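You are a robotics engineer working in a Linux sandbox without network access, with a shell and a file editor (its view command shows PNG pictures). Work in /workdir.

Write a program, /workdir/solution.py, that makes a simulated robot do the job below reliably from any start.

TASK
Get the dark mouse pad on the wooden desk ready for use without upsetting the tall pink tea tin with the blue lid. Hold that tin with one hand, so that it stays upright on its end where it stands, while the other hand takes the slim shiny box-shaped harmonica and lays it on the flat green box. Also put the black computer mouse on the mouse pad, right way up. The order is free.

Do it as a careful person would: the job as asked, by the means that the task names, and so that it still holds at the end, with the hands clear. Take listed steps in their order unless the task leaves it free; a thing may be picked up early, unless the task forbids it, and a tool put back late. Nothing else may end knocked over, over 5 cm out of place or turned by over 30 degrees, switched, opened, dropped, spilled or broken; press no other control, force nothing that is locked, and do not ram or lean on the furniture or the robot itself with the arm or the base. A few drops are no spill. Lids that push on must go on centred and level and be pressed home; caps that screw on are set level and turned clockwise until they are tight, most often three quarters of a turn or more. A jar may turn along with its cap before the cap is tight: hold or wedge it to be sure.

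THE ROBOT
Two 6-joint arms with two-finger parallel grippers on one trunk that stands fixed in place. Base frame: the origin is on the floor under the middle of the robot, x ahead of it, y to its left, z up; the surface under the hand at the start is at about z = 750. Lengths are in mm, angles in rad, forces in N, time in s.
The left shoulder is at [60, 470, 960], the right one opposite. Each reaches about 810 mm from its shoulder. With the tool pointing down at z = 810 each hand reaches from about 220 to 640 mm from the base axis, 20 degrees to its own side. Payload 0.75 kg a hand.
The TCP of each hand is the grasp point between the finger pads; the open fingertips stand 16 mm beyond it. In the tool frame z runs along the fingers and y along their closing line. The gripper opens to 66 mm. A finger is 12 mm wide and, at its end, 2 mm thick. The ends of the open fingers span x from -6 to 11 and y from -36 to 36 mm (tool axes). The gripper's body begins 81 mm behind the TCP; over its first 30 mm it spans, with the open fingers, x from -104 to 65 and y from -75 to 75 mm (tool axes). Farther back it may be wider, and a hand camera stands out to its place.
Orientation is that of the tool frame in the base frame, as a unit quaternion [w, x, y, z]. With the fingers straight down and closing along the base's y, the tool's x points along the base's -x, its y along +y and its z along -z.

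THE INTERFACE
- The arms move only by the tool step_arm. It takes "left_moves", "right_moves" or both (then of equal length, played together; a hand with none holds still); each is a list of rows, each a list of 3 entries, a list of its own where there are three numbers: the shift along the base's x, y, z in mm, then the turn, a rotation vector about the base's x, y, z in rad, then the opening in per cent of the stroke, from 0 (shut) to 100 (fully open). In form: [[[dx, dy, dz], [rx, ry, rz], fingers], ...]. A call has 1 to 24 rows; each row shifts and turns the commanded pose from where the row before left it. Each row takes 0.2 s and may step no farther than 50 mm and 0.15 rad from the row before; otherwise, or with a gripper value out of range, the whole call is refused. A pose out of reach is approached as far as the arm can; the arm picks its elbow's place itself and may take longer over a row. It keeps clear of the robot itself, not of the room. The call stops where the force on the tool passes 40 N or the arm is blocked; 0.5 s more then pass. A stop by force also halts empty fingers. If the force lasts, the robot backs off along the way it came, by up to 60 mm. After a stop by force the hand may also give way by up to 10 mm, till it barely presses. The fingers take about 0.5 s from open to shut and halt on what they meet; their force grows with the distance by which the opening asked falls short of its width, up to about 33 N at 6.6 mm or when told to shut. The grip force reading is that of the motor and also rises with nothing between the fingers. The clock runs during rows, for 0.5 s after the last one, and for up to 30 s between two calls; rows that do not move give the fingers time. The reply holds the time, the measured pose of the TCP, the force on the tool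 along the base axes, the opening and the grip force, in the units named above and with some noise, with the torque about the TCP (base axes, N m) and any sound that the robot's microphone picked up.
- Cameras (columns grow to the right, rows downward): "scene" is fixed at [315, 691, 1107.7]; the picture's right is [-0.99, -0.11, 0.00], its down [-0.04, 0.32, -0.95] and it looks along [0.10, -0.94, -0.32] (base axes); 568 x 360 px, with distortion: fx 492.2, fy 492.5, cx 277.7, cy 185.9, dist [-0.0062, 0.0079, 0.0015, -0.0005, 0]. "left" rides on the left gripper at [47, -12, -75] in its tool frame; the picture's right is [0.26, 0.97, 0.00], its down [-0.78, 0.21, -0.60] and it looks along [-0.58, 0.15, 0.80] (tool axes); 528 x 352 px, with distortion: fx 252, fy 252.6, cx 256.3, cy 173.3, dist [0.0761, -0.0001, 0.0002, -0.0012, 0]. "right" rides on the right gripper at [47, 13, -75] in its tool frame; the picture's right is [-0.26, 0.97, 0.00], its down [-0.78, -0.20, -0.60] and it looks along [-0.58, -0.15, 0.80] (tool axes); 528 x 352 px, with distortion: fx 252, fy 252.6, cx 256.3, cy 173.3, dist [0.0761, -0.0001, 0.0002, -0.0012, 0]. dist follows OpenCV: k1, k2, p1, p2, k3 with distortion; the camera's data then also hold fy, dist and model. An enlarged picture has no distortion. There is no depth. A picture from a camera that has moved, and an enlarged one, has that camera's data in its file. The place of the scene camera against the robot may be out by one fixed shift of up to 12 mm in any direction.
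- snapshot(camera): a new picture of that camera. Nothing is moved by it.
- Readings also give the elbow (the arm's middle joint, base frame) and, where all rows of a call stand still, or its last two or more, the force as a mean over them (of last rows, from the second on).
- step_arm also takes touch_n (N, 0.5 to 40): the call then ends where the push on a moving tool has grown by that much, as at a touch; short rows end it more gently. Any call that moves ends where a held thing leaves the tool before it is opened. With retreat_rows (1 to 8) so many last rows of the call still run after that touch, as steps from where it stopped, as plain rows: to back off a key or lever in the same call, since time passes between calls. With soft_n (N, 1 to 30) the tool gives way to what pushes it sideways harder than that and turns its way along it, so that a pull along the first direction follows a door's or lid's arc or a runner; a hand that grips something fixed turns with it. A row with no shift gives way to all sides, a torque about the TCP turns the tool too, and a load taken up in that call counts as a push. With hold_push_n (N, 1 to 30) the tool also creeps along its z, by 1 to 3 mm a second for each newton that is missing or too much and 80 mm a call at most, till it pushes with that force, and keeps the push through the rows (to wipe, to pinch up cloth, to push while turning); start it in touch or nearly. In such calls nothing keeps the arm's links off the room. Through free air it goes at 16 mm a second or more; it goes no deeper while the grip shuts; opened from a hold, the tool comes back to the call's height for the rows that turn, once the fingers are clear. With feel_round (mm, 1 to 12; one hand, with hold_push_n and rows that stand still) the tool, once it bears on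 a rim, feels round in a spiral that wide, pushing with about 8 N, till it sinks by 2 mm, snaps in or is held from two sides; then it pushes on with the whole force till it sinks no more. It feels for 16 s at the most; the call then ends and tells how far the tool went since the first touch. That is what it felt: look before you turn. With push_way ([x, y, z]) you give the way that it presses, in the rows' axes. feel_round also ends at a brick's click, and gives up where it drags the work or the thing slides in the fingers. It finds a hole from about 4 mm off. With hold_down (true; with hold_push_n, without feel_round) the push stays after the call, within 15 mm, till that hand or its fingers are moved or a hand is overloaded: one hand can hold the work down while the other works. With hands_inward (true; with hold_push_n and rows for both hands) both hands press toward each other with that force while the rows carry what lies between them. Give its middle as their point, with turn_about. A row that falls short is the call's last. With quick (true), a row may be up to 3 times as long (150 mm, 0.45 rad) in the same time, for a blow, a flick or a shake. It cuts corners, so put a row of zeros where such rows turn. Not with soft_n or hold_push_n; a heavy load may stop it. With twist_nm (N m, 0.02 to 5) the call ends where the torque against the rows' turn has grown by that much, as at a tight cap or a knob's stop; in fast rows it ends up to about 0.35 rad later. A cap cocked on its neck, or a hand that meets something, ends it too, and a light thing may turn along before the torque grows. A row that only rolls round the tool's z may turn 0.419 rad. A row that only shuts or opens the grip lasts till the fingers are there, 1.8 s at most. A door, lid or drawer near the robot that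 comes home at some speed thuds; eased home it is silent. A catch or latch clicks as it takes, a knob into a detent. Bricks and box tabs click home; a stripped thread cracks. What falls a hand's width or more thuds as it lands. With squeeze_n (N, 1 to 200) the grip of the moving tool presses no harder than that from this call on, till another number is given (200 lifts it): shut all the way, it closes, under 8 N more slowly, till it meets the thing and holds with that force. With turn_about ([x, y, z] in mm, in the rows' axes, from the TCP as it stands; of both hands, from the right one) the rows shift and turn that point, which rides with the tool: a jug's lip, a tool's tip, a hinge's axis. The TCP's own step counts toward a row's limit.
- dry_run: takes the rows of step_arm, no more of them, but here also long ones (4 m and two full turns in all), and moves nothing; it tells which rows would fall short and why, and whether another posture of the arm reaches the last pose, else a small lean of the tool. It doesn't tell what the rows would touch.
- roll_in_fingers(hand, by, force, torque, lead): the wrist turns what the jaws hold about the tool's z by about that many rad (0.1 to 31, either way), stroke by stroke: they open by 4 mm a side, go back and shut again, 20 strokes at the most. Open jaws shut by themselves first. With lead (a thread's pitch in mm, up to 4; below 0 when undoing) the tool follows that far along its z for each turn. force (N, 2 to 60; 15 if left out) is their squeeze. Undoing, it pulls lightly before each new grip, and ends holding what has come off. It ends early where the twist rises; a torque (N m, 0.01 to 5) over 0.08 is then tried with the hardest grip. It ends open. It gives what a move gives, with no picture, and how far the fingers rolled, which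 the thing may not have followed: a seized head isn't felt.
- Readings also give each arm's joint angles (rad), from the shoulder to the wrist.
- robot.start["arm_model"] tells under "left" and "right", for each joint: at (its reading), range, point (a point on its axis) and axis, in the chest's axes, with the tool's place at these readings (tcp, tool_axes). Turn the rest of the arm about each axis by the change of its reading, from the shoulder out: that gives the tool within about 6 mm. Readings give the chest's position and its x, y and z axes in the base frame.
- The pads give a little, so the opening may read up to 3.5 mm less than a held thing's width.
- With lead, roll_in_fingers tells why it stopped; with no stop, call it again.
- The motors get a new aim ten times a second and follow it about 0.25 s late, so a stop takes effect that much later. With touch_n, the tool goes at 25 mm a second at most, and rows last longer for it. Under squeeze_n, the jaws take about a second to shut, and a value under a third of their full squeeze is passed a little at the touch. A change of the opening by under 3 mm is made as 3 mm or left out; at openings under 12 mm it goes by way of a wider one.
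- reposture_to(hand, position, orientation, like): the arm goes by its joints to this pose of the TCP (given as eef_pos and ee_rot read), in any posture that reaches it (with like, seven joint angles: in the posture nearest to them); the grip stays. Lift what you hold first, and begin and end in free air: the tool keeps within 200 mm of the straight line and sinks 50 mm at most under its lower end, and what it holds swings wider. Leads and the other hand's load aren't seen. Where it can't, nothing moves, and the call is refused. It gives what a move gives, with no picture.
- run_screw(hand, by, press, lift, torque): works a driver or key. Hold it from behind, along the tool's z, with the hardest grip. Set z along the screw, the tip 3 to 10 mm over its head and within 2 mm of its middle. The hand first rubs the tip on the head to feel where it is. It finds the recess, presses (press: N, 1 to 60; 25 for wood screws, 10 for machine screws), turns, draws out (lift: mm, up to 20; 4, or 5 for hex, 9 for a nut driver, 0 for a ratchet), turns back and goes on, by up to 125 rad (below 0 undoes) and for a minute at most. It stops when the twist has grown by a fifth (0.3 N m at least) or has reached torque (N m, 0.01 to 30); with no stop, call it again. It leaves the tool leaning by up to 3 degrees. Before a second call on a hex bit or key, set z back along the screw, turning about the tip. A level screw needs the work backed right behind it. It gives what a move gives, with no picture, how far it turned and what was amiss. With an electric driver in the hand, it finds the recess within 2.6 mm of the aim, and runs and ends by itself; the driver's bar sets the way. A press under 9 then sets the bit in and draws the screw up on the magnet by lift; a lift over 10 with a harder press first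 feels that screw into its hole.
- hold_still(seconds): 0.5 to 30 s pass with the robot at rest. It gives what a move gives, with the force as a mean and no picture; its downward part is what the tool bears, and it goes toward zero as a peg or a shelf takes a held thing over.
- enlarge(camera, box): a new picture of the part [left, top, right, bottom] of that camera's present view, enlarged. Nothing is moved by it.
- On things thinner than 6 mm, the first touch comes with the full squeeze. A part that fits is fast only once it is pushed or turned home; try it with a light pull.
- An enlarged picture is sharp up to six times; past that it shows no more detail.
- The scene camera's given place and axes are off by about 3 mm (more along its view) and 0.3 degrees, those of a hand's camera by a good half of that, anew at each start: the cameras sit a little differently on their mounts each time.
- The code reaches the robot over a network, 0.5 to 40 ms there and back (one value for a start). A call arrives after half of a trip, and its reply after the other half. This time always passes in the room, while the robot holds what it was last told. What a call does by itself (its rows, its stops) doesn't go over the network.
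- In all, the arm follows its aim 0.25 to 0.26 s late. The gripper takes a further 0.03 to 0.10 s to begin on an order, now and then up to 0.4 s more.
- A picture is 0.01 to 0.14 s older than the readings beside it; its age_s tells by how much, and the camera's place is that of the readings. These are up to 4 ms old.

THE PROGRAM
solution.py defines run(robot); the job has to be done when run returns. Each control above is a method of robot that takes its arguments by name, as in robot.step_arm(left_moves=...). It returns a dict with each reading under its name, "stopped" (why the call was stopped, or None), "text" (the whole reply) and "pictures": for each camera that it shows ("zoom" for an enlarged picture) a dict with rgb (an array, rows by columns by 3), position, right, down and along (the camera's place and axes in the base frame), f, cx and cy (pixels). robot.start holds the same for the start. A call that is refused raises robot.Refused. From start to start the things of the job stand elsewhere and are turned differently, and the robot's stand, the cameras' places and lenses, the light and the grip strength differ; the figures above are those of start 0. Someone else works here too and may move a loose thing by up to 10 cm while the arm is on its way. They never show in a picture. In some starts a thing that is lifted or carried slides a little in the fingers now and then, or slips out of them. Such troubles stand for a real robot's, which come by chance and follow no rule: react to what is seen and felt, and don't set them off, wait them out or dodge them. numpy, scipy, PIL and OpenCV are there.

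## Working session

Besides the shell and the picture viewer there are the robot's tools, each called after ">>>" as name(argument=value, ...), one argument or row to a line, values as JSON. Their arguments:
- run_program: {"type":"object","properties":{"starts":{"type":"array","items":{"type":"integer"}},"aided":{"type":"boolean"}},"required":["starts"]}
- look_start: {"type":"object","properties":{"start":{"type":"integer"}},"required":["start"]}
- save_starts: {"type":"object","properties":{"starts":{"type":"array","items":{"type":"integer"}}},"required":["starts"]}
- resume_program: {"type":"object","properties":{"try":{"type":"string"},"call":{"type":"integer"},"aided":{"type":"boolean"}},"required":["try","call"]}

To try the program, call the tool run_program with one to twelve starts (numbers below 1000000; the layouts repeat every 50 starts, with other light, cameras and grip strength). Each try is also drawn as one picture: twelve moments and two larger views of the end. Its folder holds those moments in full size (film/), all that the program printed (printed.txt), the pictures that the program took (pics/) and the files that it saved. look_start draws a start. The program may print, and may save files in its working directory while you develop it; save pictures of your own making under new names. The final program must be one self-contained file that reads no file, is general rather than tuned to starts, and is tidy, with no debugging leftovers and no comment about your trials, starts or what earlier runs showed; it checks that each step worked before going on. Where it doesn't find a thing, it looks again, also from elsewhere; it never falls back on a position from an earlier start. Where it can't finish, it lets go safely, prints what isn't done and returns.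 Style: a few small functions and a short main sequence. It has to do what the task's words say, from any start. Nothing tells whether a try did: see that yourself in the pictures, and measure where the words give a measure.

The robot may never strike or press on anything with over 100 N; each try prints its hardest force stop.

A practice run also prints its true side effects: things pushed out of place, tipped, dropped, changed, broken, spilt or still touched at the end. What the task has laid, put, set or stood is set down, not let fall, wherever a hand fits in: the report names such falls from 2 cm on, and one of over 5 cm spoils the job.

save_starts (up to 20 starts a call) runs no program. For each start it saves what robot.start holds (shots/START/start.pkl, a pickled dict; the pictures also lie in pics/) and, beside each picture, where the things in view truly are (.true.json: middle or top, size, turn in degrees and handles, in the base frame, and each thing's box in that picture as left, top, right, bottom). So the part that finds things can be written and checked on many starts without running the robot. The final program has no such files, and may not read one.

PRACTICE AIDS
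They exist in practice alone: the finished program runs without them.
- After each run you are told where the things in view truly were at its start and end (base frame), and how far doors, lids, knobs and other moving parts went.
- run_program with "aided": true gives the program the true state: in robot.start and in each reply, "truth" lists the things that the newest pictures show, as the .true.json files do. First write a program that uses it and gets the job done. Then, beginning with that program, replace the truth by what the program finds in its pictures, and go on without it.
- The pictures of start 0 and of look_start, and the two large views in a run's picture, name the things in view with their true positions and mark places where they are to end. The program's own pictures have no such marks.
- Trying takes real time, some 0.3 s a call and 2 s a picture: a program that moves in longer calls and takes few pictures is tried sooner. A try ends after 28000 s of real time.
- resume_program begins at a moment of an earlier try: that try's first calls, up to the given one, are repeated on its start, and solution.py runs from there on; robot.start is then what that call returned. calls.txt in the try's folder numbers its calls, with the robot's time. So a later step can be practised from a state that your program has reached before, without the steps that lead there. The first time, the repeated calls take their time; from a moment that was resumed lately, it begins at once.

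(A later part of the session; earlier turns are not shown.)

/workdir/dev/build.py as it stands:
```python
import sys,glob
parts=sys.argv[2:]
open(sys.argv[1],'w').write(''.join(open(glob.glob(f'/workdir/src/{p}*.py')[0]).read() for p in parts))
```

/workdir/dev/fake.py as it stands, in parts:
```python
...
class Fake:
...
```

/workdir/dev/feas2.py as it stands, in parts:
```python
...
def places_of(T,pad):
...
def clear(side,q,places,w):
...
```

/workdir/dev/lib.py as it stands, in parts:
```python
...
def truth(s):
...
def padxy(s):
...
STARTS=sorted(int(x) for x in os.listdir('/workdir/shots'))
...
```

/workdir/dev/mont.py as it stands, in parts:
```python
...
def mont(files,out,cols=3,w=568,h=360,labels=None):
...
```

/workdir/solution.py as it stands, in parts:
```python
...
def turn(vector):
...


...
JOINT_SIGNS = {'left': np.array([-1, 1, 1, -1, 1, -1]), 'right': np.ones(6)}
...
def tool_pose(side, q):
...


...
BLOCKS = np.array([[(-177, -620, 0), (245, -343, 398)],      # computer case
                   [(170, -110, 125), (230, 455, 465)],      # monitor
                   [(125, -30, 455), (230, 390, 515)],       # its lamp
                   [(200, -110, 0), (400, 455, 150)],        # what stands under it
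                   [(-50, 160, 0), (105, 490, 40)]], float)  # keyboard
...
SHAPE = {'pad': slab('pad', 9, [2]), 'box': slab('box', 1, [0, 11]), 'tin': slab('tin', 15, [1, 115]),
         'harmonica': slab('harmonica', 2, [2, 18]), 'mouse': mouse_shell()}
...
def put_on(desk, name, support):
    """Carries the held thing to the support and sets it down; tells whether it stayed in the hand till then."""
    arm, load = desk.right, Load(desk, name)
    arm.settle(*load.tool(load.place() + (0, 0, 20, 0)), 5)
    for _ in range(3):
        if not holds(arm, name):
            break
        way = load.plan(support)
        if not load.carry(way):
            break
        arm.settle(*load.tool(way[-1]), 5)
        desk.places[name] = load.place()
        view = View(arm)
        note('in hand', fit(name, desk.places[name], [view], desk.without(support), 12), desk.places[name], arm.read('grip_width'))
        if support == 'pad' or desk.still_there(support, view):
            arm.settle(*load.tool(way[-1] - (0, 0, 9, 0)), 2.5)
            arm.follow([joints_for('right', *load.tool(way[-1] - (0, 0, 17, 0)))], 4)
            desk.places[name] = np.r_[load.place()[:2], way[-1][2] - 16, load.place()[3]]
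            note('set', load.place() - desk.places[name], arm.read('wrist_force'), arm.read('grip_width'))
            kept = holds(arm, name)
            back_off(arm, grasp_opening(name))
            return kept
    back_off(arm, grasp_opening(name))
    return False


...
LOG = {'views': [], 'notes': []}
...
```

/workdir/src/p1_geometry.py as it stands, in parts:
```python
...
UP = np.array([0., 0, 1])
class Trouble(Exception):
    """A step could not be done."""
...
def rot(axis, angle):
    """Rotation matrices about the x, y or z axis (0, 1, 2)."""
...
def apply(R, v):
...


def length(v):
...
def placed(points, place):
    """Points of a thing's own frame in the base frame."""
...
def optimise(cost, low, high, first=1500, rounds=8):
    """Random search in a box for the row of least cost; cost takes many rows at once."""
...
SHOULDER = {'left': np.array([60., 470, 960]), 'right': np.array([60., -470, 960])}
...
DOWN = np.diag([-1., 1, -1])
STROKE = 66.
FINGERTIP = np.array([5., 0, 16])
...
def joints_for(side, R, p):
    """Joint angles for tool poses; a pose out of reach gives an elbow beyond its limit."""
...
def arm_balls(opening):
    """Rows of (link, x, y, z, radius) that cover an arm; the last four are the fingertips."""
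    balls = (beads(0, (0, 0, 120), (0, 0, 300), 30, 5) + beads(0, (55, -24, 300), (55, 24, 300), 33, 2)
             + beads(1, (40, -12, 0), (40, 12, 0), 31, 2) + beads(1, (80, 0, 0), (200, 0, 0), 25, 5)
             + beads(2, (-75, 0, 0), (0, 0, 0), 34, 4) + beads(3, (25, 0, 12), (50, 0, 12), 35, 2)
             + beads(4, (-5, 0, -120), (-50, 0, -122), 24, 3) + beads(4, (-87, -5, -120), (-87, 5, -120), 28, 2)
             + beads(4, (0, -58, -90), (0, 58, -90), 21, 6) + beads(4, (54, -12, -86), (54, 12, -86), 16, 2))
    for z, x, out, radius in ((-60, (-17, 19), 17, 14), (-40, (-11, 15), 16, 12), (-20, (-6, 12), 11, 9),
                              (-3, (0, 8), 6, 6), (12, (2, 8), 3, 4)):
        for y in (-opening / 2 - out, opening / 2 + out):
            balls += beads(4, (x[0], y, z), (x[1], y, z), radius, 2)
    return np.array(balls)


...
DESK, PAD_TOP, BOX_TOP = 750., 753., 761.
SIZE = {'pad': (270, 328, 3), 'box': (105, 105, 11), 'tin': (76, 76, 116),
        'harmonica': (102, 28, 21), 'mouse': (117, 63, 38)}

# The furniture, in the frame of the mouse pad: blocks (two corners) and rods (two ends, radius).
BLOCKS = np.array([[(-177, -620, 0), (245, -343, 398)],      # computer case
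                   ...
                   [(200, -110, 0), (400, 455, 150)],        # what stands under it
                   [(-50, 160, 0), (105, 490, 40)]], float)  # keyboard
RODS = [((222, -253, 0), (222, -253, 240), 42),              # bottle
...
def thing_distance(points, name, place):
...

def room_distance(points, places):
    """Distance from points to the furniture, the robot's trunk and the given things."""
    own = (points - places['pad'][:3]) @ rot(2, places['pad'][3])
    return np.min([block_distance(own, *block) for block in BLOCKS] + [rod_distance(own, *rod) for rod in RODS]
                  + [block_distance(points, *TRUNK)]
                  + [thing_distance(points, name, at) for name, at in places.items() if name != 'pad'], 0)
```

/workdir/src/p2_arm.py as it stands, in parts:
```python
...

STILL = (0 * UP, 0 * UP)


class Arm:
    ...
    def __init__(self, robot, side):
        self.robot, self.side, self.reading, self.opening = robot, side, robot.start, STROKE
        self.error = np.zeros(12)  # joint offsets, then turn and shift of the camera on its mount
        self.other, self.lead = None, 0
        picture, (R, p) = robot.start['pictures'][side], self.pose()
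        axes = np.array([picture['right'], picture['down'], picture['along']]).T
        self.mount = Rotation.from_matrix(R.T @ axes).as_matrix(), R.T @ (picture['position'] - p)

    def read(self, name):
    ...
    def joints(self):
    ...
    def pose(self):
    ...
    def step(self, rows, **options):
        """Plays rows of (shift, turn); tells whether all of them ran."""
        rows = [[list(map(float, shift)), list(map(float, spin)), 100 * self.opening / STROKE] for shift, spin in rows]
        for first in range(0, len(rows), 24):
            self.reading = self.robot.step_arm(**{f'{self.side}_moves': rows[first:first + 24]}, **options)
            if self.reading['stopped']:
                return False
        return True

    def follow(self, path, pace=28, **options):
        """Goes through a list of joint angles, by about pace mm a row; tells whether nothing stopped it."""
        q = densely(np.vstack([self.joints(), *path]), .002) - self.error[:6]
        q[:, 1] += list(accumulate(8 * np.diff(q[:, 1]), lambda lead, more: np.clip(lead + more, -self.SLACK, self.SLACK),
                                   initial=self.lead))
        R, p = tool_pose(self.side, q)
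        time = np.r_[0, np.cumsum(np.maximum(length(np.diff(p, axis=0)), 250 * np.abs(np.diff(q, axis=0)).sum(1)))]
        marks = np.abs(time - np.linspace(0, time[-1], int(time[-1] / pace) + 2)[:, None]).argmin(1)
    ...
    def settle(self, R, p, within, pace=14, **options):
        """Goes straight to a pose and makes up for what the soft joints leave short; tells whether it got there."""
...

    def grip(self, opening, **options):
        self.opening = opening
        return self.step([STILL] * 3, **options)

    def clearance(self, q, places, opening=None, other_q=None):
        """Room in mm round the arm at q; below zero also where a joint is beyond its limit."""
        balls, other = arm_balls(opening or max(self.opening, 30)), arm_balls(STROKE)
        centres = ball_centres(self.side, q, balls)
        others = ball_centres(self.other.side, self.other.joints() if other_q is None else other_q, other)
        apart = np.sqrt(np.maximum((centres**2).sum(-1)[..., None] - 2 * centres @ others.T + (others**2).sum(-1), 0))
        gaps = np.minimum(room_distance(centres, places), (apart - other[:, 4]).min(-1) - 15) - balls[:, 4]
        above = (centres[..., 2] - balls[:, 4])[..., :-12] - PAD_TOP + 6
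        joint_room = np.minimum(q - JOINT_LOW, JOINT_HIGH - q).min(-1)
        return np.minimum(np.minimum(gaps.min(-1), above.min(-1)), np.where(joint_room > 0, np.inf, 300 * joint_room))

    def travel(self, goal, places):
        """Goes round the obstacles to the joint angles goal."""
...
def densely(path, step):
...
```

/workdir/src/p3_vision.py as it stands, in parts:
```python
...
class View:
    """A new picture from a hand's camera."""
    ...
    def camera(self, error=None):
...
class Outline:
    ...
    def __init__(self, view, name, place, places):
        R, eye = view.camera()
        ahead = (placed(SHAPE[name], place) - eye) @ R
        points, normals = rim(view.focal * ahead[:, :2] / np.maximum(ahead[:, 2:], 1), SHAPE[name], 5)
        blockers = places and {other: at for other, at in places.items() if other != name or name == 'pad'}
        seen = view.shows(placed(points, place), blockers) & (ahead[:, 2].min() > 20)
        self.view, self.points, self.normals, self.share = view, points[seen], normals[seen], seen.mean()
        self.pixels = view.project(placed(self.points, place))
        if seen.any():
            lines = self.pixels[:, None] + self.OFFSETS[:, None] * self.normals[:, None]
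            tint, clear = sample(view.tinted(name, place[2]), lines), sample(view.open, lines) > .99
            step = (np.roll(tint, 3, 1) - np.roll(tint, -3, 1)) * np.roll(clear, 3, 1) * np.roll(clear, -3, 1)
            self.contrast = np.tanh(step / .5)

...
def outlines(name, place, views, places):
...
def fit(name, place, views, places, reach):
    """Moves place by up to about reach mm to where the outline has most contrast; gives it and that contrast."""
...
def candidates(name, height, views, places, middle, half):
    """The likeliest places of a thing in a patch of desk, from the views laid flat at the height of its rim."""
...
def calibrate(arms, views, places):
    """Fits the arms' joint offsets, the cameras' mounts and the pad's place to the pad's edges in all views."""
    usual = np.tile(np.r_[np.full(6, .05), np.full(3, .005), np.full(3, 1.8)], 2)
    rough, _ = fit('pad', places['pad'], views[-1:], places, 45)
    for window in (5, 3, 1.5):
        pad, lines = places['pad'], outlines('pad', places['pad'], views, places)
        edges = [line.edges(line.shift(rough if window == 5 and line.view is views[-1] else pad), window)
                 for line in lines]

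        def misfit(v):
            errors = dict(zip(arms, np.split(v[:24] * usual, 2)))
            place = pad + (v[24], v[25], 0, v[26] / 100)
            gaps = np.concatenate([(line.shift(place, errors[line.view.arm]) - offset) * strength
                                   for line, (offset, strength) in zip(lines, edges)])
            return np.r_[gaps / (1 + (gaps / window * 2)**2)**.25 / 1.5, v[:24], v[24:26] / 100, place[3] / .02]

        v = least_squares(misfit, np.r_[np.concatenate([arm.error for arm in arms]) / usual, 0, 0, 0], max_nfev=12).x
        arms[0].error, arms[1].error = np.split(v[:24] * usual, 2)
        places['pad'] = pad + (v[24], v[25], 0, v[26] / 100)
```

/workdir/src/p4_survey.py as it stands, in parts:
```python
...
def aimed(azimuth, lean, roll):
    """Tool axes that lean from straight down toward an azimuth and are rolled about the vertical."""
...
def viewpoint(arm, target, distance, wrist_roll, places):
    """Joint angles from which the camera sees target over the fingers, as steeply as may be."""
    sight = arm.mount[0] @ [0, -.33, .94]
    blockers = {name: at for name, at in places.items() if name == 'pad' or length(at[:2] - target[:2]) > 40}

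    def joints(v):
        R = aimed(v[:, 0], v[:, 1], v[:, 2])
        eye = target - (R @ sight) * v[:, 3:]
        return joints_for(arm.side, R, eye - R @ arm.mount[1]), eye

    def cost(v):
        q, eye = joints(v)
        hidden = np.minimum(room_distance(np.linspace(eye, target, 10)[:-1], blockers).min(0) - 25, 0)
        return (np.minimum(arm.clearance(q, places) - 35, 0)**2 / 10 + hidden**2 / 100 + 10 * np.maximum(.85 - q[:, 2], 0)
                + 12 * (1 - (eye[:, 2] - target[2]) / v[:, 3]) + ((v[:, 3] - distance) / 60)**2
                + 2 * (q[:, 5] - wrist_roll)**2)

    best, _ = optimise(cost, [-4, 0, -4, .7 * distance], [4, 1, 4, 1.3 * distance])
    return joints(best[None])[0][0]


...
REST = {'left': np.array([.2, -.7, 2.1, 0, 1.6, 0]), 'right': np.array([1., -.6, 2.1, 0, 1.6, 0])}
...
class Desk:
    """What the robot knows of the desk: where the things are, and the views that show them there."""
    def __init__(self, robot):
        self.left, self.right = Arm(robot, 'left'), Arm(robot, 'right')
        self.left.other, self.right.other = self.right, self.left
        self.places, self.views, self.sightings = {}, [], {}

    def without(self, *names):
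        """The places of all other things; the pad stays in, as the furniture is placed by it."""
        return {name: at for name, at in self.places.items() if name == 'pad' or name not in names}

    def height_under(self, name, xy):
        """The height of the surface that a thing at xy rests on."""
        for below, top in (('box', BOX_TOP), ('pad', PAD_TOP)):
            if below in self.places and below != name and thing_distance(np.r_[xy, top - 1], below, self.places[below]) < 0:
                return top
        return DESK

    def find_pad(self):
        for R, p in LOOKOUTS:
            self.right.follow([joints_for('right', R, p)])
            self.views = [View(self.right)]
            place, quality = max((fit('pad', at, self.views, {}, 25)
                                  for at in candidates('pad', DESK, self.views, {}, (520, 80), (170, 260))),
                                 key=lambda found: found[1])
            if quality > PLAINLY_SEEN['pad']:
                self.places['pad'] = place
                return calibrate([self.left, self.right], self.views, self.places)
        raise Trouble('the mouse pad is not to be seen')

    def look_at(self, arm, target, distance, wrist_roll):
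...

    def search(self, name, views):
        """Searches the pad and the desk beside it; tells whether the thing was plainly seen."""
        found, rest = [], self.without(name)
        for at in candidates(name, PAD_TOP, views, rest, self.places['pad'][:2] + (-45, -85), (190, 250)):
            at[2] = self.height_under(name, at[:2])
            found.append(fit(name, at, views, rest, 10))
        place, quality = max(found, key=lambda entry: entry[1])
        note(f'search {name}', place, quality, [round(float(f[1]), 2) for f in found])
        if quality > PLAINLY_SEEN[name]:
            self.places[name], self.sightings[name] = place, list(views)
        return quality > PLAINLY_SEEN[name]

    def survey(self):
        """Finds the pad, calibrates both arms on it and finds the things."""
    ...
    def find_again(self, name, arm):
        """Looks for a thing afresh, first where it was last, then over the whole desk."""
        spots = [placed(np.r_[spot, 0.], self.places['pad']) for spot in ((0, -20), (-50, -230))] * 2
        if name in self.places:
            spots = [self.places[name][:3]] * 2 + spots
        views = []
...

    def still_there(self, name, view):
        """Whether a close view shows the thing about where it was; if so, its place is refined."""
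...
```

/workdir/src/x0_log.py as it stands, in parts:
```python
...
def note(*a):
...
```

```bash
cd /workdir; python - <<'E'
def edit(p,*pairs):
    s=open(p).read()
    for a,b in pairs:
        assert s.count(a)==1,(p,a,s.count(a)); s=s.replace(a,b)
    open(p,'w').write(s)
edit('src/p1_geometry.py',
("# The furniture, in the frame of the mouse pad: blocks","# The furniture, in the frame of the room (where the mouse pad was first seen): blocks"),
("                   [(-50, 160, 0), (105, 490, 40)]], float)  # keyboard","                   [(101, -310, 0), (245, -166, 5)],         # coaster\n                   [(-50, 160, 0), (105, 490, 40)]], float)  # keyboard"),
("(points - places['pad'][:3]) @ rot(2, places['pad'][3])","(points - places['room'][:3]) @ rot(2, places['room'][3])"),
("if name != 'pad'], 0)","if name not in ('room', 'pad')], 0)"),
('the last four are the fingertips','the last twelve are the ends of the fingers'))
edit('src/p2_arm.py',
("        self.other, self.lead = None, 0\n","        self.other, self.lead, self.load = None, 0, NO_LOAD\n"),
("STILL = (0 * UP, 0 * UP)\n","STILL = (0 * UP, 0 * UP)\nNO_LOAD = np.zeros((0, 5))\n"),
("    def grip(self",'''    def press(self, depth):
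        """Bears down by the soft shoulder alone, about half a newton a millimetre; tells how far the tool sank."""
        q, p = self.joints(), self.pose()[1]
        q[1] += depth / length(p - SHOULDER[self.side])
        if self.follow([q], 3):
            self.lead += q[1] - self.joints()[1]
        return p[2] - self.pose()[1][2]

    def grip(self'''),
('''    def clearance(self, q, places, opening=None, other_q=None):
        """Room in mm round the arm at q; below zero also where a joint is beyond its limit."""
        balls, other = arm_balls(opening or max(self.opening, 30)), arm_balls(STROKE)
''','''    def clearance(self, q, places, opening=STROKE, other_q=None, low=False):
        """Room in mm round the arm and its load at q; below zero also where a joint is beyond its limit.

        With low, the ends of the fingers and the load may come down to the desk.
        """
        balls, other = np.vstack([arm_balls(opening), self.load]), arm_balls(STROKE)
'''),
("(centres[..., 2] - balls[:, 4])[..., :-12] - PAD_TOP + 6","(centres[..., 2] - balls[:, 4])[..., :-12 - len(self.load) if low else None] - PAD_TOP + 6"))
edit('src/p3_vision.py',
("blockers = places and {other: at for other, at in places.items() if other != name or name == 'pad'}","blockers = {other: at for other, at in places.items() if other != name}"),
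("        places['pad'] = pad + (v[24], v[25], 0, v[26] / 100)","        places['room'] = places['pad'] = pad + (v[24], v[25], 0, v[26] / 100)"))
edit('src/p4_survey.py',
("if name == 'pad' or length(at[:2]","if name == 'room' or length(at[:2]"),
('''        """The places of all other things; the pad stays in, as the furniture is placed by it."""
        return {name: at for name, at in self.places.items() if name == 'pad' or name not in names}''','''        return {name: at for name, at in self.places.items() if name not in names}'''),
('''            if below in self.places and below != name and thing_distance(np.r_[xy, top - 1], below, self.places[below]) < 0:
                return top''','''            if name not in (below, 'pad') and below in self.places:
                if thing_distance(np.r_[xy, top - 1], below, self.places[below]) < 0:
                    return top'''),
("                self.places['pad'] = place\n","                self.places['room'] = self.places['pad'] = place\n"),
("self.places, self.views, self.sightings = {}, [], {}","self.places, self.views, self.sightings = {}, [], {'pad': []}"),
('''        found, rest = [], self.without(name)
        for at in candidates(name, PAD_TOP, views, rest, self.places['pad'][:2] + (-45, -85), (190, 250)):
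            at[2] = self.height_under(name, at[:2])
            found.append(fit(name, at, views, rest, 10))
''','''        found, rest = [(None, 0)], self.without(name)
        for at in candidates(name, PAD_TOP, views, rest, self.places['room'][:2] + (-45, -85), (190, 250)):
            at[2] = self.height_under(name, at[:2])
            place, quality = fit(name, at, views, rest, 10)
            if self.plausible(name, place, views):
                found.append((place, quality))
'''),
('''    def search(self''','''    def plausible(self, name, place, views):
        """A thing is in no other, shows enough of its outline, and is not the stripe that is printed on the box."""
        rest = self.without(name)
        inside = name != 'pad' and room_distance(placed(core(name)[:, :3], place), rest).min() < 0
        stripe = place[2] >= BOX_TOP and abs(np.sin(2 * (place[3] - rest['box'][3]))) < .3
        return not (inside or stripe) and sum(line.share for line in outlines(name, place, views, rest)) > .6

    def search(self'''),
("placed(np.r_[spot, 0.], self.places['pad']) for spot in ((0, -20)","placed(np.r_[spot, 0.], self.places['room']) for spot in ((0, -20)"),
("        return True\n","""        return True

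    def locate(self, name):
        \"\"\"Looks at a thing that has been moved, or searches for it if it is not where it should be.\"\"\"
        self.sightings[name] = []
        view = self.look_at(self.right, self.places[name][:3], 240, self.right.joints()[5])
        if not self.still_there(name, view):
            self.find_again(name, self.right)
"""))
edit('src/p1_geometry.py',("def room_distance(",'''def core(name):
    """Rows of (x, y, z, radius): balls along the middle of a thing that about fill it."""
    long, wide, high = SIZE[name]
    return np.array([(x, 0, high / 2, wide / 2) for x in np.linspace(wide - long, long - wide, 5) / 2])


def room_distance('''))
E
cat > src/p5_skills.py <<'E'


# ---------------------------------------------------------------- holding the tin

def crowding(arm, q, places, wanted, **options):
    """The cost of postures (first axis: stages of a move) that are close to things or stretched out."""
    return (np.maximum(wanted - arm.clearance(q, places, low=True, **options).min(0), 0)**2 / 8
            + 8 * np.maximum(.8 - q[..., 2].min(0), 0))


TIN_SPAN = 54.


def tin_grip(place, v, back=0, up=0):
    """The tin is wider than the gripper opens, so one fingertip goes on its lid and one against its wall.

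    v holds the wall, the lean toward it, the lean along it and the side of the camera.
    """
    wall, lean, sideways, flip = v.T
    facing = rot(2, place[3] + np.pi / 2 * np.floor(wall))
    R = facing @ rot(1, -lean) @ rot(0, sideways) @ rot(2, np.sign(flip) * np.pi / 2) @ DOWN
    half, corner = TIN_SPAN / 2 + 1, 6 * np.abs(np.sin(sideways))
    inward = half * np.cos(lean) - corner * np.sin(lean) - SIZE['tin'][0] / 2 + 1.5 - back
    height = SIZE['tin'][2] - half * np.sin(lean) + corner * np.cos(lean) + up
    return R, place[:3] + apply(facing, np.stack([inward, 0 * inward, height], -1)) - R @ FINGERTIP


def plan_tin_grip(desk):
    """Chooses a grip on the tin that leaves the right hand room at the harmonica."""
    v, _ = plan_grasp(desk, 'harmonica', other_q=REST['left'])
    taking = joints_for('right', *grasp_pose('harmonica', desk.places['harmonica'], v, up=20))

    def cost(v):
        q = np.stack([joints_for('left', *tin_grip(desk.places['tin'], v, *away)) for away in ((0, 0), (45, 55))])
        return (crowding(desk.left, q, desk.without('tin'), 25, other_q=REST['right'])
                + crowding(desk.left, q[:1], desk.without('tin'), 50, other_q=taking) / 10
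                + ((v[:, 1] - .62) / .15)**2 + (v[:, 2] / .4)**2)

    best, least = optimise(cost, [0, .5, -.8, -1], [3.99, .85, .8, 1], 2500)
    note('tin grip', best, least)
    return best


def hold_tin(desk):
    """Steadies the tin with the left hand and leaves that hand pressing on it."""
    arm = desk.left
    desk.right.travel(REST['right'], desk.places)
    for _ in range(4):
        v = plan_tin_grip(desk)
        arm.travel(joints_for('left', *tin_grip(desk.places['tin'], v, 45, 55)), desk.places)
        if desk.still_there('tin', View(arm)):
            arm.opening = TIN_SPAN
            arm.settle(*tin_grip(desk.places['tin'], v, 10, 20), 3)
            arm.settle(*tin_grip(desk.places['tin'], v, 5, 9), 2)
            arm.follow([joints_for('left', *tin_grip(desk.places['tin'], v, 0, 5))], 3)
            sunk = arm.press(18)
            note('pressed', sunk, arm.pose()[1] - tin_grip(desk.places['tin'], v)[1], arm.read('wrist_force'), arm.read('grip_width'))
            arm.grip(TIN_SPAN - 10, squeeze_n=7)
            off = arm.pose()[1] - tin_grip(desk.places['tin'], v)[1]
            note('held', off, arm.read('wrist_force'), arm.read('grip_width'), arm.read('finger_force'))
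            if sunk < 13 and length(off) < 10 and arm.read('finger_force') > 2:
                return
            let_go_of_tin(desk)
        desk.find_again('tin', arm)
    raise Trouble('the tin could not be held')


def let_go_of_tin(desk):
    arm = desk.left
    arm.grip(STROKE)
    R, p = arm.pose()
    arm.settle(R, p + 25 * UP - 12 * R[:, 2], 6)
    arm.settle(R, p + 50 * UP - 30 * R[:, 2], 8)


# ---------------------------------------------------------------- picking up

# The range of a grasp (the camera's side, pitch, roll, skew, place along the thing), and its usual spread.
# The mouse is widest at its base, and is taken there, level, just behind its side buttons.
GRASPS = {'harmonica': ([-1, -1.1, -.35, -.4, -32], [1, 1.1, .35, .4, 32], [np.inf, .7, .2, .25, 25]),
          'mouse': ([-1, -1., -.12, -.02, -12.5], [1, 1., .12, .02, -11.5], [np.inf, .6, .06, .25, np.inf])}
OPENING = {'harmonica': 48., 'mouse': STROKE}


def grasp_pose(name, place, v, up=0, back=0):
    """The tool's pose across a thing; higher up it keeps a little to the left, clear of the mouse's side buttons."""
    flip, pitch, roll, skew, along = v.T
    across = rot(2, place[..., 3] + skew)
    R = across @ rot(0, roll) @ rot(1, pitch) @ rot(2, np.pi * (flip > 0)) @ DOWN
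    half = OPENING[name] / 2 + 1
    tips = np.stack([-8 * np.sin(pitch), up / 10 - np.sign(roll) * half * (1 - np.cos(roll)),
                     2.5 + (half + 2) * np.abs(np.sin(roll)) + 6 * np.abs(np.sin(pitch)) + up], -1)
    middle = place[..., :3] + along[..., None] * rot(2, place[..., 3])[..., 0]
    return R, middle + apply(across, tips) - R @ FINGERTIP - back * R[..., 2]


def grasp_cost(desk, name, place, v, **options):
    q = np.stack([joints_for('right', *grasp_pose(name, place, v, *away)) for away in ((0, 0), (40, 0), (25, 50))])
    return (crowding(desk.right, q, desk.without(name), 14, opening=OPENING[name], **options)
            + ((v / GRASPS[name][2])**2).sum(1))


def plan_grasp(desk, name, **options):
    return optimise(lambda v: grasp_cost(desk, name, desk.places[name], v, **options), *GRASPS[name][:2], 3000)


def shoving(name, place, w, share, gap=0, up=0):
    """A thing's place and the tool's pose when shut fingers, pushing near one end, have done a share of turning it.

    w holds the end, the angle to turn by, and the tool's azimuth, lean and roll.
    """
    end, angle, azimuth, lean, roll = w.T
    along, yaw, R = np.sign(end) * 30 + 8 * end, place[3] + share * angle, aimed(azimuth, lean, roll)
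    pivot = -(.3 * SIZE[name][0])**2 / along
    middle = place[:3] + pivot[..., None] * (rot(2, place[3])[:, 0] - rot(2, yaw)[..., 0])
    tip = np.stack([along, -np.sign(angle * along) * (SIZE[name][1] / 2 + 4 + gap), 4 + 5 * np.sin(lean) + up], -1)
    return np.concatenate([middle, yaw[..., None]], -1), (R, middle + apply(rot(2, yaw), tip) - R @ FINGERTIP)


def plan_shove(desk, name):
    """The push that turns a thing into the best place for a grasp, and the cost of both."""
    place, rest, balls = desk.places[name], desk.without(name), core(name)

    def cost(w):
        stages = [shoving(name, place, w[:, :5], *stage) for stage in ((0, 14, 50), (0, 14, 0), (.5,), (1,))]
        q, end = np.stack([joints_for('right', *pose) for _, pose in stages]), stages[-1][0]
        body = np.stack([at[:, None, :3] + balls[:, :3] @ np.swapaxes(rot(2, at[:, 3]), 1, 2) for at, _ in stages[1:]])
        gaps = (room_distance(body, rest) - balls[:, 3]).min(-1)
        own = desk.right.clearance(q[1], {'room': rest['room'], name: place}, opening=0, low=True)
        return (crowding(desk.right, q, rest, 14, opening=0) + np.maximum(9 - own, 0)**2 / 4
                + np.maximum(np.minimum(gaps[0], 16) - gaps[1:].min(0), 0)**2 / 8
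                + w[:, 1]**2 + w[:, 3]**2 + grasp_cost(desk, name, end, w[:, 5:]))

    low, high, _ = GRASPS[name]
    w, least = optimise(cost, [-1, -1, -.5, 0, -4, *low], [1, 1, 2, 1.1, 4, *high], 5000, 14)
    return w[:5], least


def approach(desk, name, pose):
    """Brings the open right hand to a pose over a thing; tells whether the thing is still there."""
    desk.right.opening = STROKE
    desk.right.travel(joints_for('right', *pose), desk.places)
    desk.right.settle(*pose, 8)
    return desk.still_there(name, View(desk.right))


def back_off(arm, opening):
    """Opens the fingers and lifts them clear."""
    arm.grip(opening)
    arm.load = NO_LOAD
    R, p = arm.pose()
    arm.settle(R, p + 50 * UP, 8, 10)


def shove(desk, name, w):
    arm = desk.right
    if approach(desk, name, shoving(name, desk.places[name], w, 0, 14, 50)[1]):
        place = desk.places[name]
        arm.grip(0, squeeze_n=10)
        arm.settle(*shoving(name, place, w, 0, 14, 25)[1], 4)
        if arm.settle(*shoving(name, place, w, 0, 12)[1], 2.5, 8):
            stages = [(share,) for share in np.linspace(0, 1, 6)] + [(1, 10)]
            arm.follow([joints_for('right', *shoving(name, place, w, *stage)[1]) for stage in stages], 6)
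            desk.places[name] = shoving(name, place, w, 1)[0]
        back_off(arm, 0)
        arm.grip(STROKE)


def holds(arm, name):
    return .8 * SIZE[name][1] < arm.read('grip_width') < min(1.25 * SIZE[name][1], STROKE - 1)


def grasp(desk, name, v):
    """Takes a thing with the right hand; tells whether it is held."""
    arm = desk.right
    if not approach(desk, name, grasp_pose(name, desk.places[name], v, 25, 50)):
        return False
    arm.opening = OPENING[name]
    arm.settle(*grasp_pose(name, desk.places[name], v, 30), 3)
    arm.settle(*grasp_pose(name, desk.places[name], v, 18), 2, 8)
    down = arm.settle(*grasp_pose(name, desk.places[name], v, 1), 3, 5)
    arm.press(7 if name == 'mouse' else 1)
    note('down', (arm.pose()[1] - grasp_pose(name, desk.places[name], v)[1]) @ rot(2, desk.places[name][3]), arm.read('wrist_force'))
    if down:
        arm.grip(0, squeeze_n=28)
        note('closed', arm.read('grip_width'), arm.read('finger_force'))
        if holds(arm, name):
            desk.places[name] = desk.places[name] + (0, 0, 0, v[3])
            return True
    back_off(arm, OPENING[name])
    return False


def pick(desk, name):
    """Grasps a thing, or turns it first if it lies badly for the hand; tells whether it is held."""
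    v, cost = plan_grasp(desk, name)
    note('grasp', name, v, cost)
    if cost > 6:
        w, both = plan_shove(desk, name)
        note('shove', w, both)
        if both < min(cost, 40):
            shove(desk, name, w)
            return False
    if cost > 16:
        raise Trouble(f'the {name} lies where the hand cannot take it')
    return grasp(desk, name, v)


# ---------------------------------------------------------------- carrying and setting down

HOVER = 15


class Load:
    """A thing in the right hand; it is carried level and low."""

    def __init__(self, desk, name):
        self.desk, self.name, self.arm, self.origin = desk, name, desk.right, desk.places[name]
        R, p = self.arm.pose()
        self.R, self.p = rot(2, -self.origin[3]) @ R, rot(2, -self.origin[3]) @ (p - self.origin[:3])
        self.arm.load = np.array([(4, *(ball[:3] - self.p) @ self.R, ball[3]) for ball in core(name)])

    def place(self):
        R, p = self.arm.pose()
        M = R @ self.R.T
        return np.r_[p - M @ self.p, np.arctan2(M[1, 0], M[0, 0])]

    def tool(self, place):
        turned = rot(2, place[..., 3])
        return turned @ self.R, place[..., :3] + turned @ self.p

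    def plan(self, start, support):
        """A way over the desk that ends above a free spot of the support (on the box: along a diagonal)."""
        under, rest = self.desk.places[support], self.desk.without(self.name, support)
        free = (np.array(SIZE[support][:2]) - 150).clip(0) / 2
        top = under[2] + SIZE[support][2]

        def ways(v):
            end = np.c_[placed(v[:, :3], under)[:, :2], np.full(len(v), top + HOVER), start[3] + v[:, 2]]
            via = (start + end) / 2 + v[:, 3:]
            return np.concatenate([np.linspace(start + 0 * end, via, 6), np.linspace(via, end, 6)[1:]])

        def cost(v):
            way = ways(v)
            q = joints_for('right', *self.tool(np.concatenate([way, way[-1:] - (0, 0, HOVER, 0)])))
            opening = OPENING[self.name]
            return (crowding(self.arm, q[2:], rest, 16, opening=opening) + crowding(self.arm, q[1:2], rest, 8, opening=opening)
                    + crowding(self.arm, q[-1:], rest, 35, opening=opening) / 20 + (np.diff(q, axis=0)**2).sum((0, 2))
                    + length(v[:, :2]) / 60 + length(v[:, 3:5]) / 100 + v[:, 5] / 12
                    + 8 * (support == 'box') * np.cos(2 * (way[-1, :, 3] - under[3]))**2)

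        best, least = optimise(cost, [*-free, -3.3, -150, -150, 0, -1], [*free, 3.3, 150, 150, 40, 1], 1000)
        note('carry', best, least)
        if least > 40:
            raise Trouble(f'there is no way for the {self.name} to the {support}')
        return ways(best[None])[:, 0]

    def carry(self, support):
        """Goes to above the support as last seen; gives the place over it, or None if the thing has slipped."""
        start = np.r_[self.place()[:2], self.desk.places[support][2] + SIZE[support][2] + HOVER, self.place()[3]]
        way = self.plan(start, support)
        for stretch, pace in ((way[:1], 8), (way[1:], 18)):
            self.arm.follow(joints_for('right', *self.tool(densely([self.place(), *stretch], 4))), pace)
            if not holds(self.arm, self.name):
                return None
        self.arm.settle(*self.tool(way[-1]), 5)
        return way[-1]

    def set_down(self, xy_yaw=None):
        """Lowers the thing onto what is under it and lets go."""
        x, y, yaw = self.place()[[0, 1, 3]] if xy_yaw is None else xy_yaw
        place = np.array([x, y, self.desk.height_under(self.name, (x, y)), yaw])
        if holds(self.arm, self.name):
            self.arm.settle(*self.tool(place + (0, 0, 6, 0)), 2.5, 8)
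            self.arm.press(self.place()[2] - place[2] + 4)
        self.desk.places[self.name] = np.r_[self.place()[:2], place[2], self.place()[3]]
        note('set', self.place() - place, self.arm.read('wrist_force'), self.arm.read('grip_width'))
        back_off(self.arm, OPENING[self.name])


def put_on(desk, name, support):
    """Carries the held thing to the support, makes sure that this is still there, and sets the thing down."""
    load, goal = Load(desk, name), None
    del desk.places[name]
    try:
        for _ in range(3):
            above = load.carry(support)
            if above is None:
                break
            view = View(load.arm)
            note('in hand', fit(name, load.place(), [view], desk.without(support), 12), load.place(), load.arm.read('grip_width'))
            before = desk.places[support]
            if desk.still_there(support, view):
                goal = (above + desk.places[support] - before)[[0, 1, 3]]
                break
            q = load.arm.joints()
            desk.find_again(support, load.arm)
            load.arm.travel(q, desk.places)
    finally:
        load.set_down(goal)


def lies_on(desk, name, support):
    """Whether the thing, as last seen, lies well within its support."""
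    own = (desk.places[name][:3] - desk.places[support][:3]) @ rot(2, desk.places[support][3])
    return (np.abs(own[:2]) < np.array(SIZE[support][:2]) / 2 - {'box': 30, 'pad': 55}[support]).all()


def bring(desk, name, support):
    """Brings a thing onto its support, looking again and starting over after a miss or a slip."""
    for _ in range(8):
        if pick(desk, name):
            put_on(desk, name, support)
        desk.locate(name)
        if lies_on(desk, name, support):
            return
    raise Trouble(f'the {name} could not be brought onto the {support}')


def move_harmonica(desk):
    hold_tin(desk)
    try:
        bring(desk, 'harmonica', 'box')
    finally:
        desk.left.reading = desk.right.reading
        note('tin after', desk.left.pose()[1], desk.left.read('wrist_force'), desk.left.read('grip_width'), desk.left.read('finger_force'))
        let_go_of_tin(desk)
        desk.left.travel(REST['left'], desk.places)


def run(robot):
    desk = Desk(robot)
    desk.survey()
    for job in (move_harmonica, lambda desk: bring(desk, 'mouse', 'pad')):
        try:
            job(desk)
        except Trouble as trouble:
            print('Not done:', trouble)
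    desk.right.travel(REST['right'], desk.places)
E
cat dev/fake.py
```

```text
"""Kinematic stand-in for the robot with flat-coloured pictures, to try the flow offline."""
import sys,os,numpy as np,time,cv2,traceback; sys.path.insert(0,'/workdir')
import solution as S
from lib import load,truth,padxy,STARTS,proj
from feas2 import places_of
COL={'pad':(85,55,45),'box':(50,120,60),'tin':(120,130,190),'harmonica':(200,200,200),'mouse':(35,30,32)}
class Fake:
    def __init__(s,n,P=None):
        s.start=load(n); s.r=dict(s.start); s.r['stopped']=None; s.P=P or places_of(truth(n),padxy(n)); s.minc={}; s.rows=0; s.held=None
        s.mount={h:S.Arm(s,h).mount for h in S.SHOULDER}
    def q(s,h): return np.delete(s.r[h+'_joint angles'],2)*S.JOINT_SIGNS[h]
    def step_arm(s,left_moves=None,right_moves=None,**k):
        s.r=dict(s.r)
        for h,m in(('left',left_moves),('right',right_moves)):
            if not m: continue
            R,p=S.tool_pose(h,s.q(h)); Q=[s.q(h)]
            for d,w,g in m:
                assert np.linalg.norm(d)<=50 and np.linalg.norm(w)<=.15,(d,w)
                R=S.turn(w)@R; p=p+d; Q.append(S.joints_for(h,R,p)); s.rows+=1
                tip=p+R@S.FINGERTIP
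                if h=='right' and g==0 and not s.held and hasattr(s,'push') or (h=='right' and g==0 and not s.held and s.r[h+'_grip_width']<5):
                    for n in('mouse','harmonica'):
                        for _ in range(30):
                            if S.thing_distance(tip*[1,1,0]+[0,0,s.P[n][2]+8],n,s.P[n])<4 and tip[2]<775:
                                at=s.P[n]; u=np.array(d[:2])/(np.linalg.norm(d[:2])+1e-9); r=tip[:2]-at[:2]; a=r[0]*u[1]-r[1]*u[0]; c=.3*S.SIZE[n][0]
                                s.P[n]=at+np.r_[u*c*c,0,a]/(a*a+c*c)
            Q=np.array(Q); assert np.abs(np.diff(Q,axis=0)).max()<.5,np.abs(np.diff(Q,axis=0)).max()
            w=g*.66; s.r[h+'_finger_force']=5
            if h=='right':
                if g>0: s.held=None
                elif not s.held and s.r[h+'_grip_width']>30:
                    for n in('mouse','harmonica'):
                        if S.thing_distance(tip,n,s.P[n])<3: s.held=(n,R.T@S.rot(2,s.P[n][3]),R.T@(s.P[n][:3]-p))
                if s.held:
                    n,a,b=s.held; M=R@a; s.P[n]=np.r_[p+R@b,np.arctan2(M[1,0],M[0,0])]; w=S.SIZE[n][1]-1
            B=S.arm_balls(w); C=S.ball_centres(h,Q[1:],B); o='left' if h=='right' else 'right'; Bo=S.arm_balls(66); Co=S.ball_centres(o,s.q(o),Bo)
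            for key,v in((h[0]+'room',S.room_distance(C,{k:v for k,v in s.P.items() if k=='pad' or (k=='tin' and h=='right')})-B[:,4]),('arms',S.length(C[:,:,None]-Co)-B[:,4,None]-Bo[:,4])):
                if s.rows>8: s.minc[key]=min(s.minc.get(key,999),int(v.min()))
            s.r[h+'_joint angles']=np.insert(Q[-1]*S.JOINT_SIGNS[h],2,0); s.r[h+'_grip_width']=w
        return s.r
    def hold_still(s,seconds): return s.r
    def snapshot(s,camera):
        R,p=S.tool_pose(camera,s.q(camera)); C=R@s.mount[camera][0]; pic=dict(s.start['pictures'][camera]); pic.update(position=p+R@s.mount[camera][1],right=C[:,0],down=C[:,1],along=C[:,2],dist=np.zeros(5))
        im=np.zeros((352,528,3),np.uint8)+np.uint8([170,110,65])
        for n in['pad','box']+sorted(['tin','mouse','harmonica'],key=lambda n:-S.length(s.P[n][:3]-pic['position'])):
            X=S.placed(S.SHAPE[n],s.P[n]); a=X[:,None]+np.linspace(0,1,9)[:,None,None,None]*(X-X[:,None]) if n=='pad' else X
            uv,z=proj(pic,a.reshape(-1,3)); uv=uv[z>15]
            if len(uv)>2: cv2.fillConvexPoly(im,cv2.convexHull(np.rint(uv*8).astype(np.int32)),COL[n],cv2.LINE_AA,3)
        pic['rgb']=im; return {'pictures':{camera:pic}}
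def one(n,P=None):
    d=f'/tmp/fake{n}'; os.makedirs(d,exist_ok=True); os.chdir(d); open('notes.txt','w'); S.LOG.clear(); S.LOG.update(views=[],notes=[])
    f=Fake(n%50,P); t=time.time(); msg=''
    try: S.run(f); msg=S.LOG.get('trouble','')
    except Exception as e: msg=repr(e) if isinstance(e,S.Trouble) else traceback.format_exc()[-500:]
    costs=' '.join('%s %.1f'%(a[0][:5],a[-1]) for k,a in S.LOG['notes'] if a[0] in('grasp','carry','tin grip','shove'))
    return '%2d %3.0fs rows %d views %d %s | %s | har %.0f mouse %s %s'%(n,time.time()-t,f.rows,len(S.LOG['views']),list(f.minc.values()),costs,S.length(f.P['harmonica'][:2]-f.P['box'][:2]),(f.P['mouse']-f.P['pad'])[:2].round(),msg)
if __name__=='__main__':
    import multiprocessing as mp
    with mp.Pool(2) as pool:
        for o in pool.imap(one,list(map(int,sys.argv[1:])) or STARTS): print(o,flush=True)
```

```bash
cd /workdir; cat > dev/ed.py <<'E'
def edit(p,*pairs):
    s=open('/workdir/'+p).read()
    for a,b in pairs:
        assert s.count(a)==1,(p,a,s.count(a)); s=s.replace(a,b)
    open('/workdir/'+p,'w').write(s)
E
cd dev; python - <<'E'
from ed import edit
edit('src/p5_skills.py',
("            if desk.still_there(support, view):","            if support == 'pad' or desk.still_there(support, view):"),
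("        desk.locate(name)\n","        desk.locate(name, support)\n"),
("""        if pick(desk, name):
            put_on(desk, name, support)
        desk.locate(name, support)
        if lies_on(desk, name, support):
            return
""","""        if pick(desk, name):
            put_on(desk, name, support)
        desk.locate(name)
        if lies_on(desk, name, support):
            return
"""),
('''    """Whether the thing, as last seen, lies well within its support."""
    own = (desk.places[name][:3] - desk.places[support][:3]) @ rot(2, desk.places[support][3])
    return (np.abs(own[:2]) < np.array(SIZE[support][:2]) / 2 - {'box': 30, 'pad': 55}[support]).all()
''','''    """Whether the thing, as last seen, lies well within its support, and a new look confirms the support's place."""
    def within():
        own = (desk.places[name][:3] - desk.places[support][:3]) @ rot(2, desk.places[support][3])
        return (np.abs(own[:2]) < np.array(SIZE[support][:2]) / 2 - {'box': 30, 'pad': 55}[support]).all()

    if within():
        desk.locate(support)
    return within()
'''))
edit('src/p4_survey.py',("self.places[name][:3], 240, self","self.places[name][:3], max(240, 1.4 * SIZE[name][0]), self"),
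("[], {'pad': []}","[], {}"))
edit('dev/fake.py',
("s.P=P or places_of(truth(n),padxy(n));","s.P=P or places_of(truth(n),padxy(n)); s.P['room']=s.P['pad']; s.cmd={};"),
("R,p=S.tool_pose(h,s.q(h)); Q=[s.q(h)]","Q=[s.q(h)]; s.cmd.setdefault(h,S.tool_pose(h,Q[0]))"),
("                R=S.turn(w)@R; p=p+d; Q.append(S.joints_for(h,R,p)); s.rows+=1\n                tip=p+R@S.FINGERTIP\n",
"""                R,p=s.cmd[h]=S.turn(w)@s.cmd[h][0],s.cmd[h][1]+d; q=S.joints_for(h,R,p); q[1]=np.clip(Q[-1][1],q[1]-.022,q[1]+.022); s.rows+=1
                for _ in range(60):
                    R,p=S.tool_pose(h,q); tips=p+(S.FINGERTIP+[[0,g*.33,0],[0,-g*.33,0]])@R.T
                    if tips[:,2].min()>750 and not (h=='left' and S.thing_distance(tips[tips[:,2].argmax()],'tin',s.P['tin'])<0): break
                    q[1]-=.001
                d=p-S.tool_pose(h,Q[-1])[1]; Q.append(q); tip=p+R@S.FINGERTIP
"""),
("if k=='pad' or (k=='tin'","if k=='room' or (k=='tin'"),
("    f=Fake(n%50,P); t=time.time(); msg=''\n    try: S.run(f); msg=S.LOG.get('trouble','')","    f=Fake(n%50,P); t=time.time(); msg=''; said=[]; S.print=lambda *a:said.append(str(a[-1]))\n    try: S.run(f); msg=' '.join(said)"),
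("(a[0][:5],a[-1])","(a[0][:2],a[-1])"))
E
cd ..; python dev/build.py solution.py p1 p2 p3 p4 p5 x0; cd dev; export OMP_NUM_THREADS=1 OPENBLAS_NUM_THREADS=1; time python fake.py 5 0 11 20 2>&1 | cut -c1-600
```

```text
 5  30s rows 934 views 22 [12, 98, 35] | ti 0.0 gr 0.1 ca 1.7 gr 66.2 sh 4.6 gr 0.9 ca 1.3 | har 5 mouse [  1. -63.] 
 0  22s rows 682 views 14 [11, 161, 5] | ti 0.6 gr 51.4 sh 104.9 gr 3.0 ca 2.8 | har 301 mouse [-61. -93.] the harmonica lies where the hand cannot take it
11  24s rows 705 views 14 [14, 57, 34] | ti 3.4 gr 3.7 ca 1.4 gr 261.2 sh 118.9 | har 6 mouse [  51. -236.] the mouse lies where the hand cannot take it
20  32s rows 935 views 16 [29, 91, 30] | ti 0.1 gr 742.2 sh 6.5 gr 4.2 ca 2.3 gr 679.7 sh 225.6 | har 4 mouse [  67. -241.] the mouse lies where the hand cannot take it
real	1m2.207s
user	1m34.904s
sys	0m10.768s
```

```bash
cd /workdir/dev; export OMP_NUM_THREADS=1 OPENBLAS_NUM_THREADS=1; cat > feas3.py <<'E'
import sys,numpy as np,types,time,cv2; sys.path.insert(0,'/workdir')
import solution as S
from solution import *
from lib import load,truth,padxy,STARTS
from feas2 import places_of
S.note=lambda *a:None
def setq(arm,q): arm.reading={arm.side+'_joint angles':np.insert(q*JOINT_SIGNS[arm.side],2,0)}
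def desk_of(n):
    d=Desk(types.SimpleNamespace(start=load(n))); d.places=places_of(truth(n),padxy(n)); d.places['room']=d.places['pad']
    setq(d.left,REST['left']); setq(d.right,REST['right']); return d
def one(n):
    d=desk_of(n); out={}
    v=plan_tin_grip(d); setq(d.left,joints_for('left',*tin_grip(d.places['tin'],v)))
    for name in ('harmonica','mouse'):
        v,c=plan_grasp(d,name); out[name]=[v,c,None,0,dict(d.places)]
        if c>6: out[name][2:4]=plan_shove(d,name)
        if name=='harmonica': setq(d.left,REST['left']); d.places['harmonica']=d.places['box']+(0,0,11,.785)
    return n,out
def top(P,name,w,label):
    im=np.full((300,330,3),255,np.uint8); px=lambda X:np.int32(np.c_[(300-X[:,1])/2,(800-X[:,0])/2])
    for lo,hi in BLOCKS: cv2.polylines(im,[px(placed(np.array([[lo[0],lo[1],0],[lo[0],hi[1],0],[hi[0],hi[1],0],[hi[0],lo[1],0]]),P['room']))],True,(160,160,160))
    for k,at in P.items():
        if k!='room': cv2.polylines(im,[cv2.convexHull(px(placed(SHAPE[k],at)))],True,(0,0,0))
    cv2.circle(im,tuple(px(placed(np.array([[40.,0,0]]),P[name]))[0]),2,(0,0,0),-1)
    if w is not None:
        cv2.polylines(im,[cv2.convexHull(px(placed(SHAPE[name],shoving(name,P[name],w,1)[0])))],True,(255,0,0))
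        for s in (0,1):
            R,p=shoving(name,P[name],w,s)[1]; cv2.polylines(im,[px(np.array([p+R@FINGERTIP,p-100*R[:,2]]))],False,(0,0,255))
    cv2.putText(im,label,(2,295),0,.45,(0,120,0)); return im
if __name__=='__main__':
    import multiprocessing as mp; from mont import mont; ims=[]
    with mp.Pool(2) as pool:
        for n,out in pool.imap(one,list(map(int,sys.argv[1:])) or STARTS):
            for name,(v,c,w,b,P) in out.items():
                if c>6:
                    r=P[name][:2]-SHOULDER['right'][:2]
                    print(n,name[:3],'r %.0f off %.0f'%(length(r),np.degrees((P[name][3]-np.arctan2(r[1],r[0])+np.pi/2)%np.pi-np.pi/2)),'grasp %.0f shove %.0f'%(c,b),np.round(w,2))
                    if b>12: ims.append(top(P,name,w,'%d %s %.0f %.0f'%(n,name,c,b)))
    if ims: mont(ims[:15],'m1.png',cols=5,w=330,h=300)
E
time python feas3.py
```

```text
0 har r 732 off 67 grasp 72 shove 117 [ 1.   -0.93  0.85  1.05  2.98]
1 mou r 523 off 40 grasp 26 shove 9 [ 0.28  0.6  -0.5   0.46 -3.7 ]
5 mou r 527 off 8 grasp 68 shove 5 [-1.   -1.   -0.45  0.51 -4.  ]
7 har r 742 off -51 grasp 6 shove 7 [-1.   -0.    0.54  0.67 -2.66]
7 mou r 549 off -10 grasp 67 shove 2 [ 0.99 -0.77 -0.36  0.74 -3.88]
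11 mou r 593 off 61 grasp 261 shove 127 [-1.    0.74 -0.4   0.96  0.4 ]
12 mou r 601 off 2 grasp 65 shove 2 [ 0.76 -0.72 -0.28  0.54  2.78]
13 mou r 630 off 56 grasp 375 shove 171 [-0.81  1.   -0.03  0.67 -0.04]
17 har r 687 off 76 grasp 7 shove 4 [-0.   -0.95  0.69  0.85 -3.3 ]
17 mou r 577 off 73 grasp 64 shove 4 [-1.    0.43 -0.5   0.79  0.76]
18 mou r 624 off 15 grasp 345 shove 17 [ 0.5  -1.   -0.09  1.01 -0.57]
20 har r 712 off 86 grasp 1252 shove 7 [-0.93  0.72  0.53  0.96  1.5 ]
20 mou r 647 off 57 grasp 685 shove 224 [-0.28  1.    0.02  0.74  0.01]
22 mou r 554 off -30 grasp 6 shove 1 [ 0.96 -0.51 -0.49  0.52  1.13]
23 mou r 562 off -29 grasp 8 shove 3 [-0.27 -0.44 -0.35  0.84  0.01]
26 mou r 513 off -12 grasp 54 shove 7 [ 1.   -0.71 -0.47  0.66  2.83]
27 har r 726 off -50 grasp 34 shove 192 [-0.16  0.42  1.2   0.87  0.4 ]
28 mou r 545 off 4 grasp 190 shove 5 [ 1.   -1.   -0.45  0.82  2.04]
29 har r 720 off 77 grasp 251 shove 129 [ 0.06 -0.47  1.19  1.01  0.24]
29 mou r 557 off -31 grasp 11 shove 3 [ 0.48 -0.37 -0.35  0.86  1.57]
30 mou r 565 off -22 grasp 40 shove 4 [-1.   -0.59 -0.28  0.97  0.57]
31 mou r 587 off 74 grasp 27 shove 10 [ 0.01  0.3  -0.5   0.67  0.68]
34 mou r 618 off 47 grasp 617 shove 269 [-1.    0.89 -0.17  0.96  0.19]
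35 mou r 508 off -13 grasp 49 shove 12 [-1.   -0.73 -0.5   0.59  2.39]
36 mou r 544 off -54 grasp 7 shove 9 [-0.62 -0.13 -0.5   0.81  1.03]
38 mou r 575 off 0 grasp 20 shove 2 [-0.93 -0.82 -0.39  0.41 -3.04]
39 mou r 549 off -3 grasp 267 shove 43 [ 1.   -0.79 -0.46  0.83 -3.97]
real	2m59.145s
user	4m56.571s
sys	0m41.162s
```

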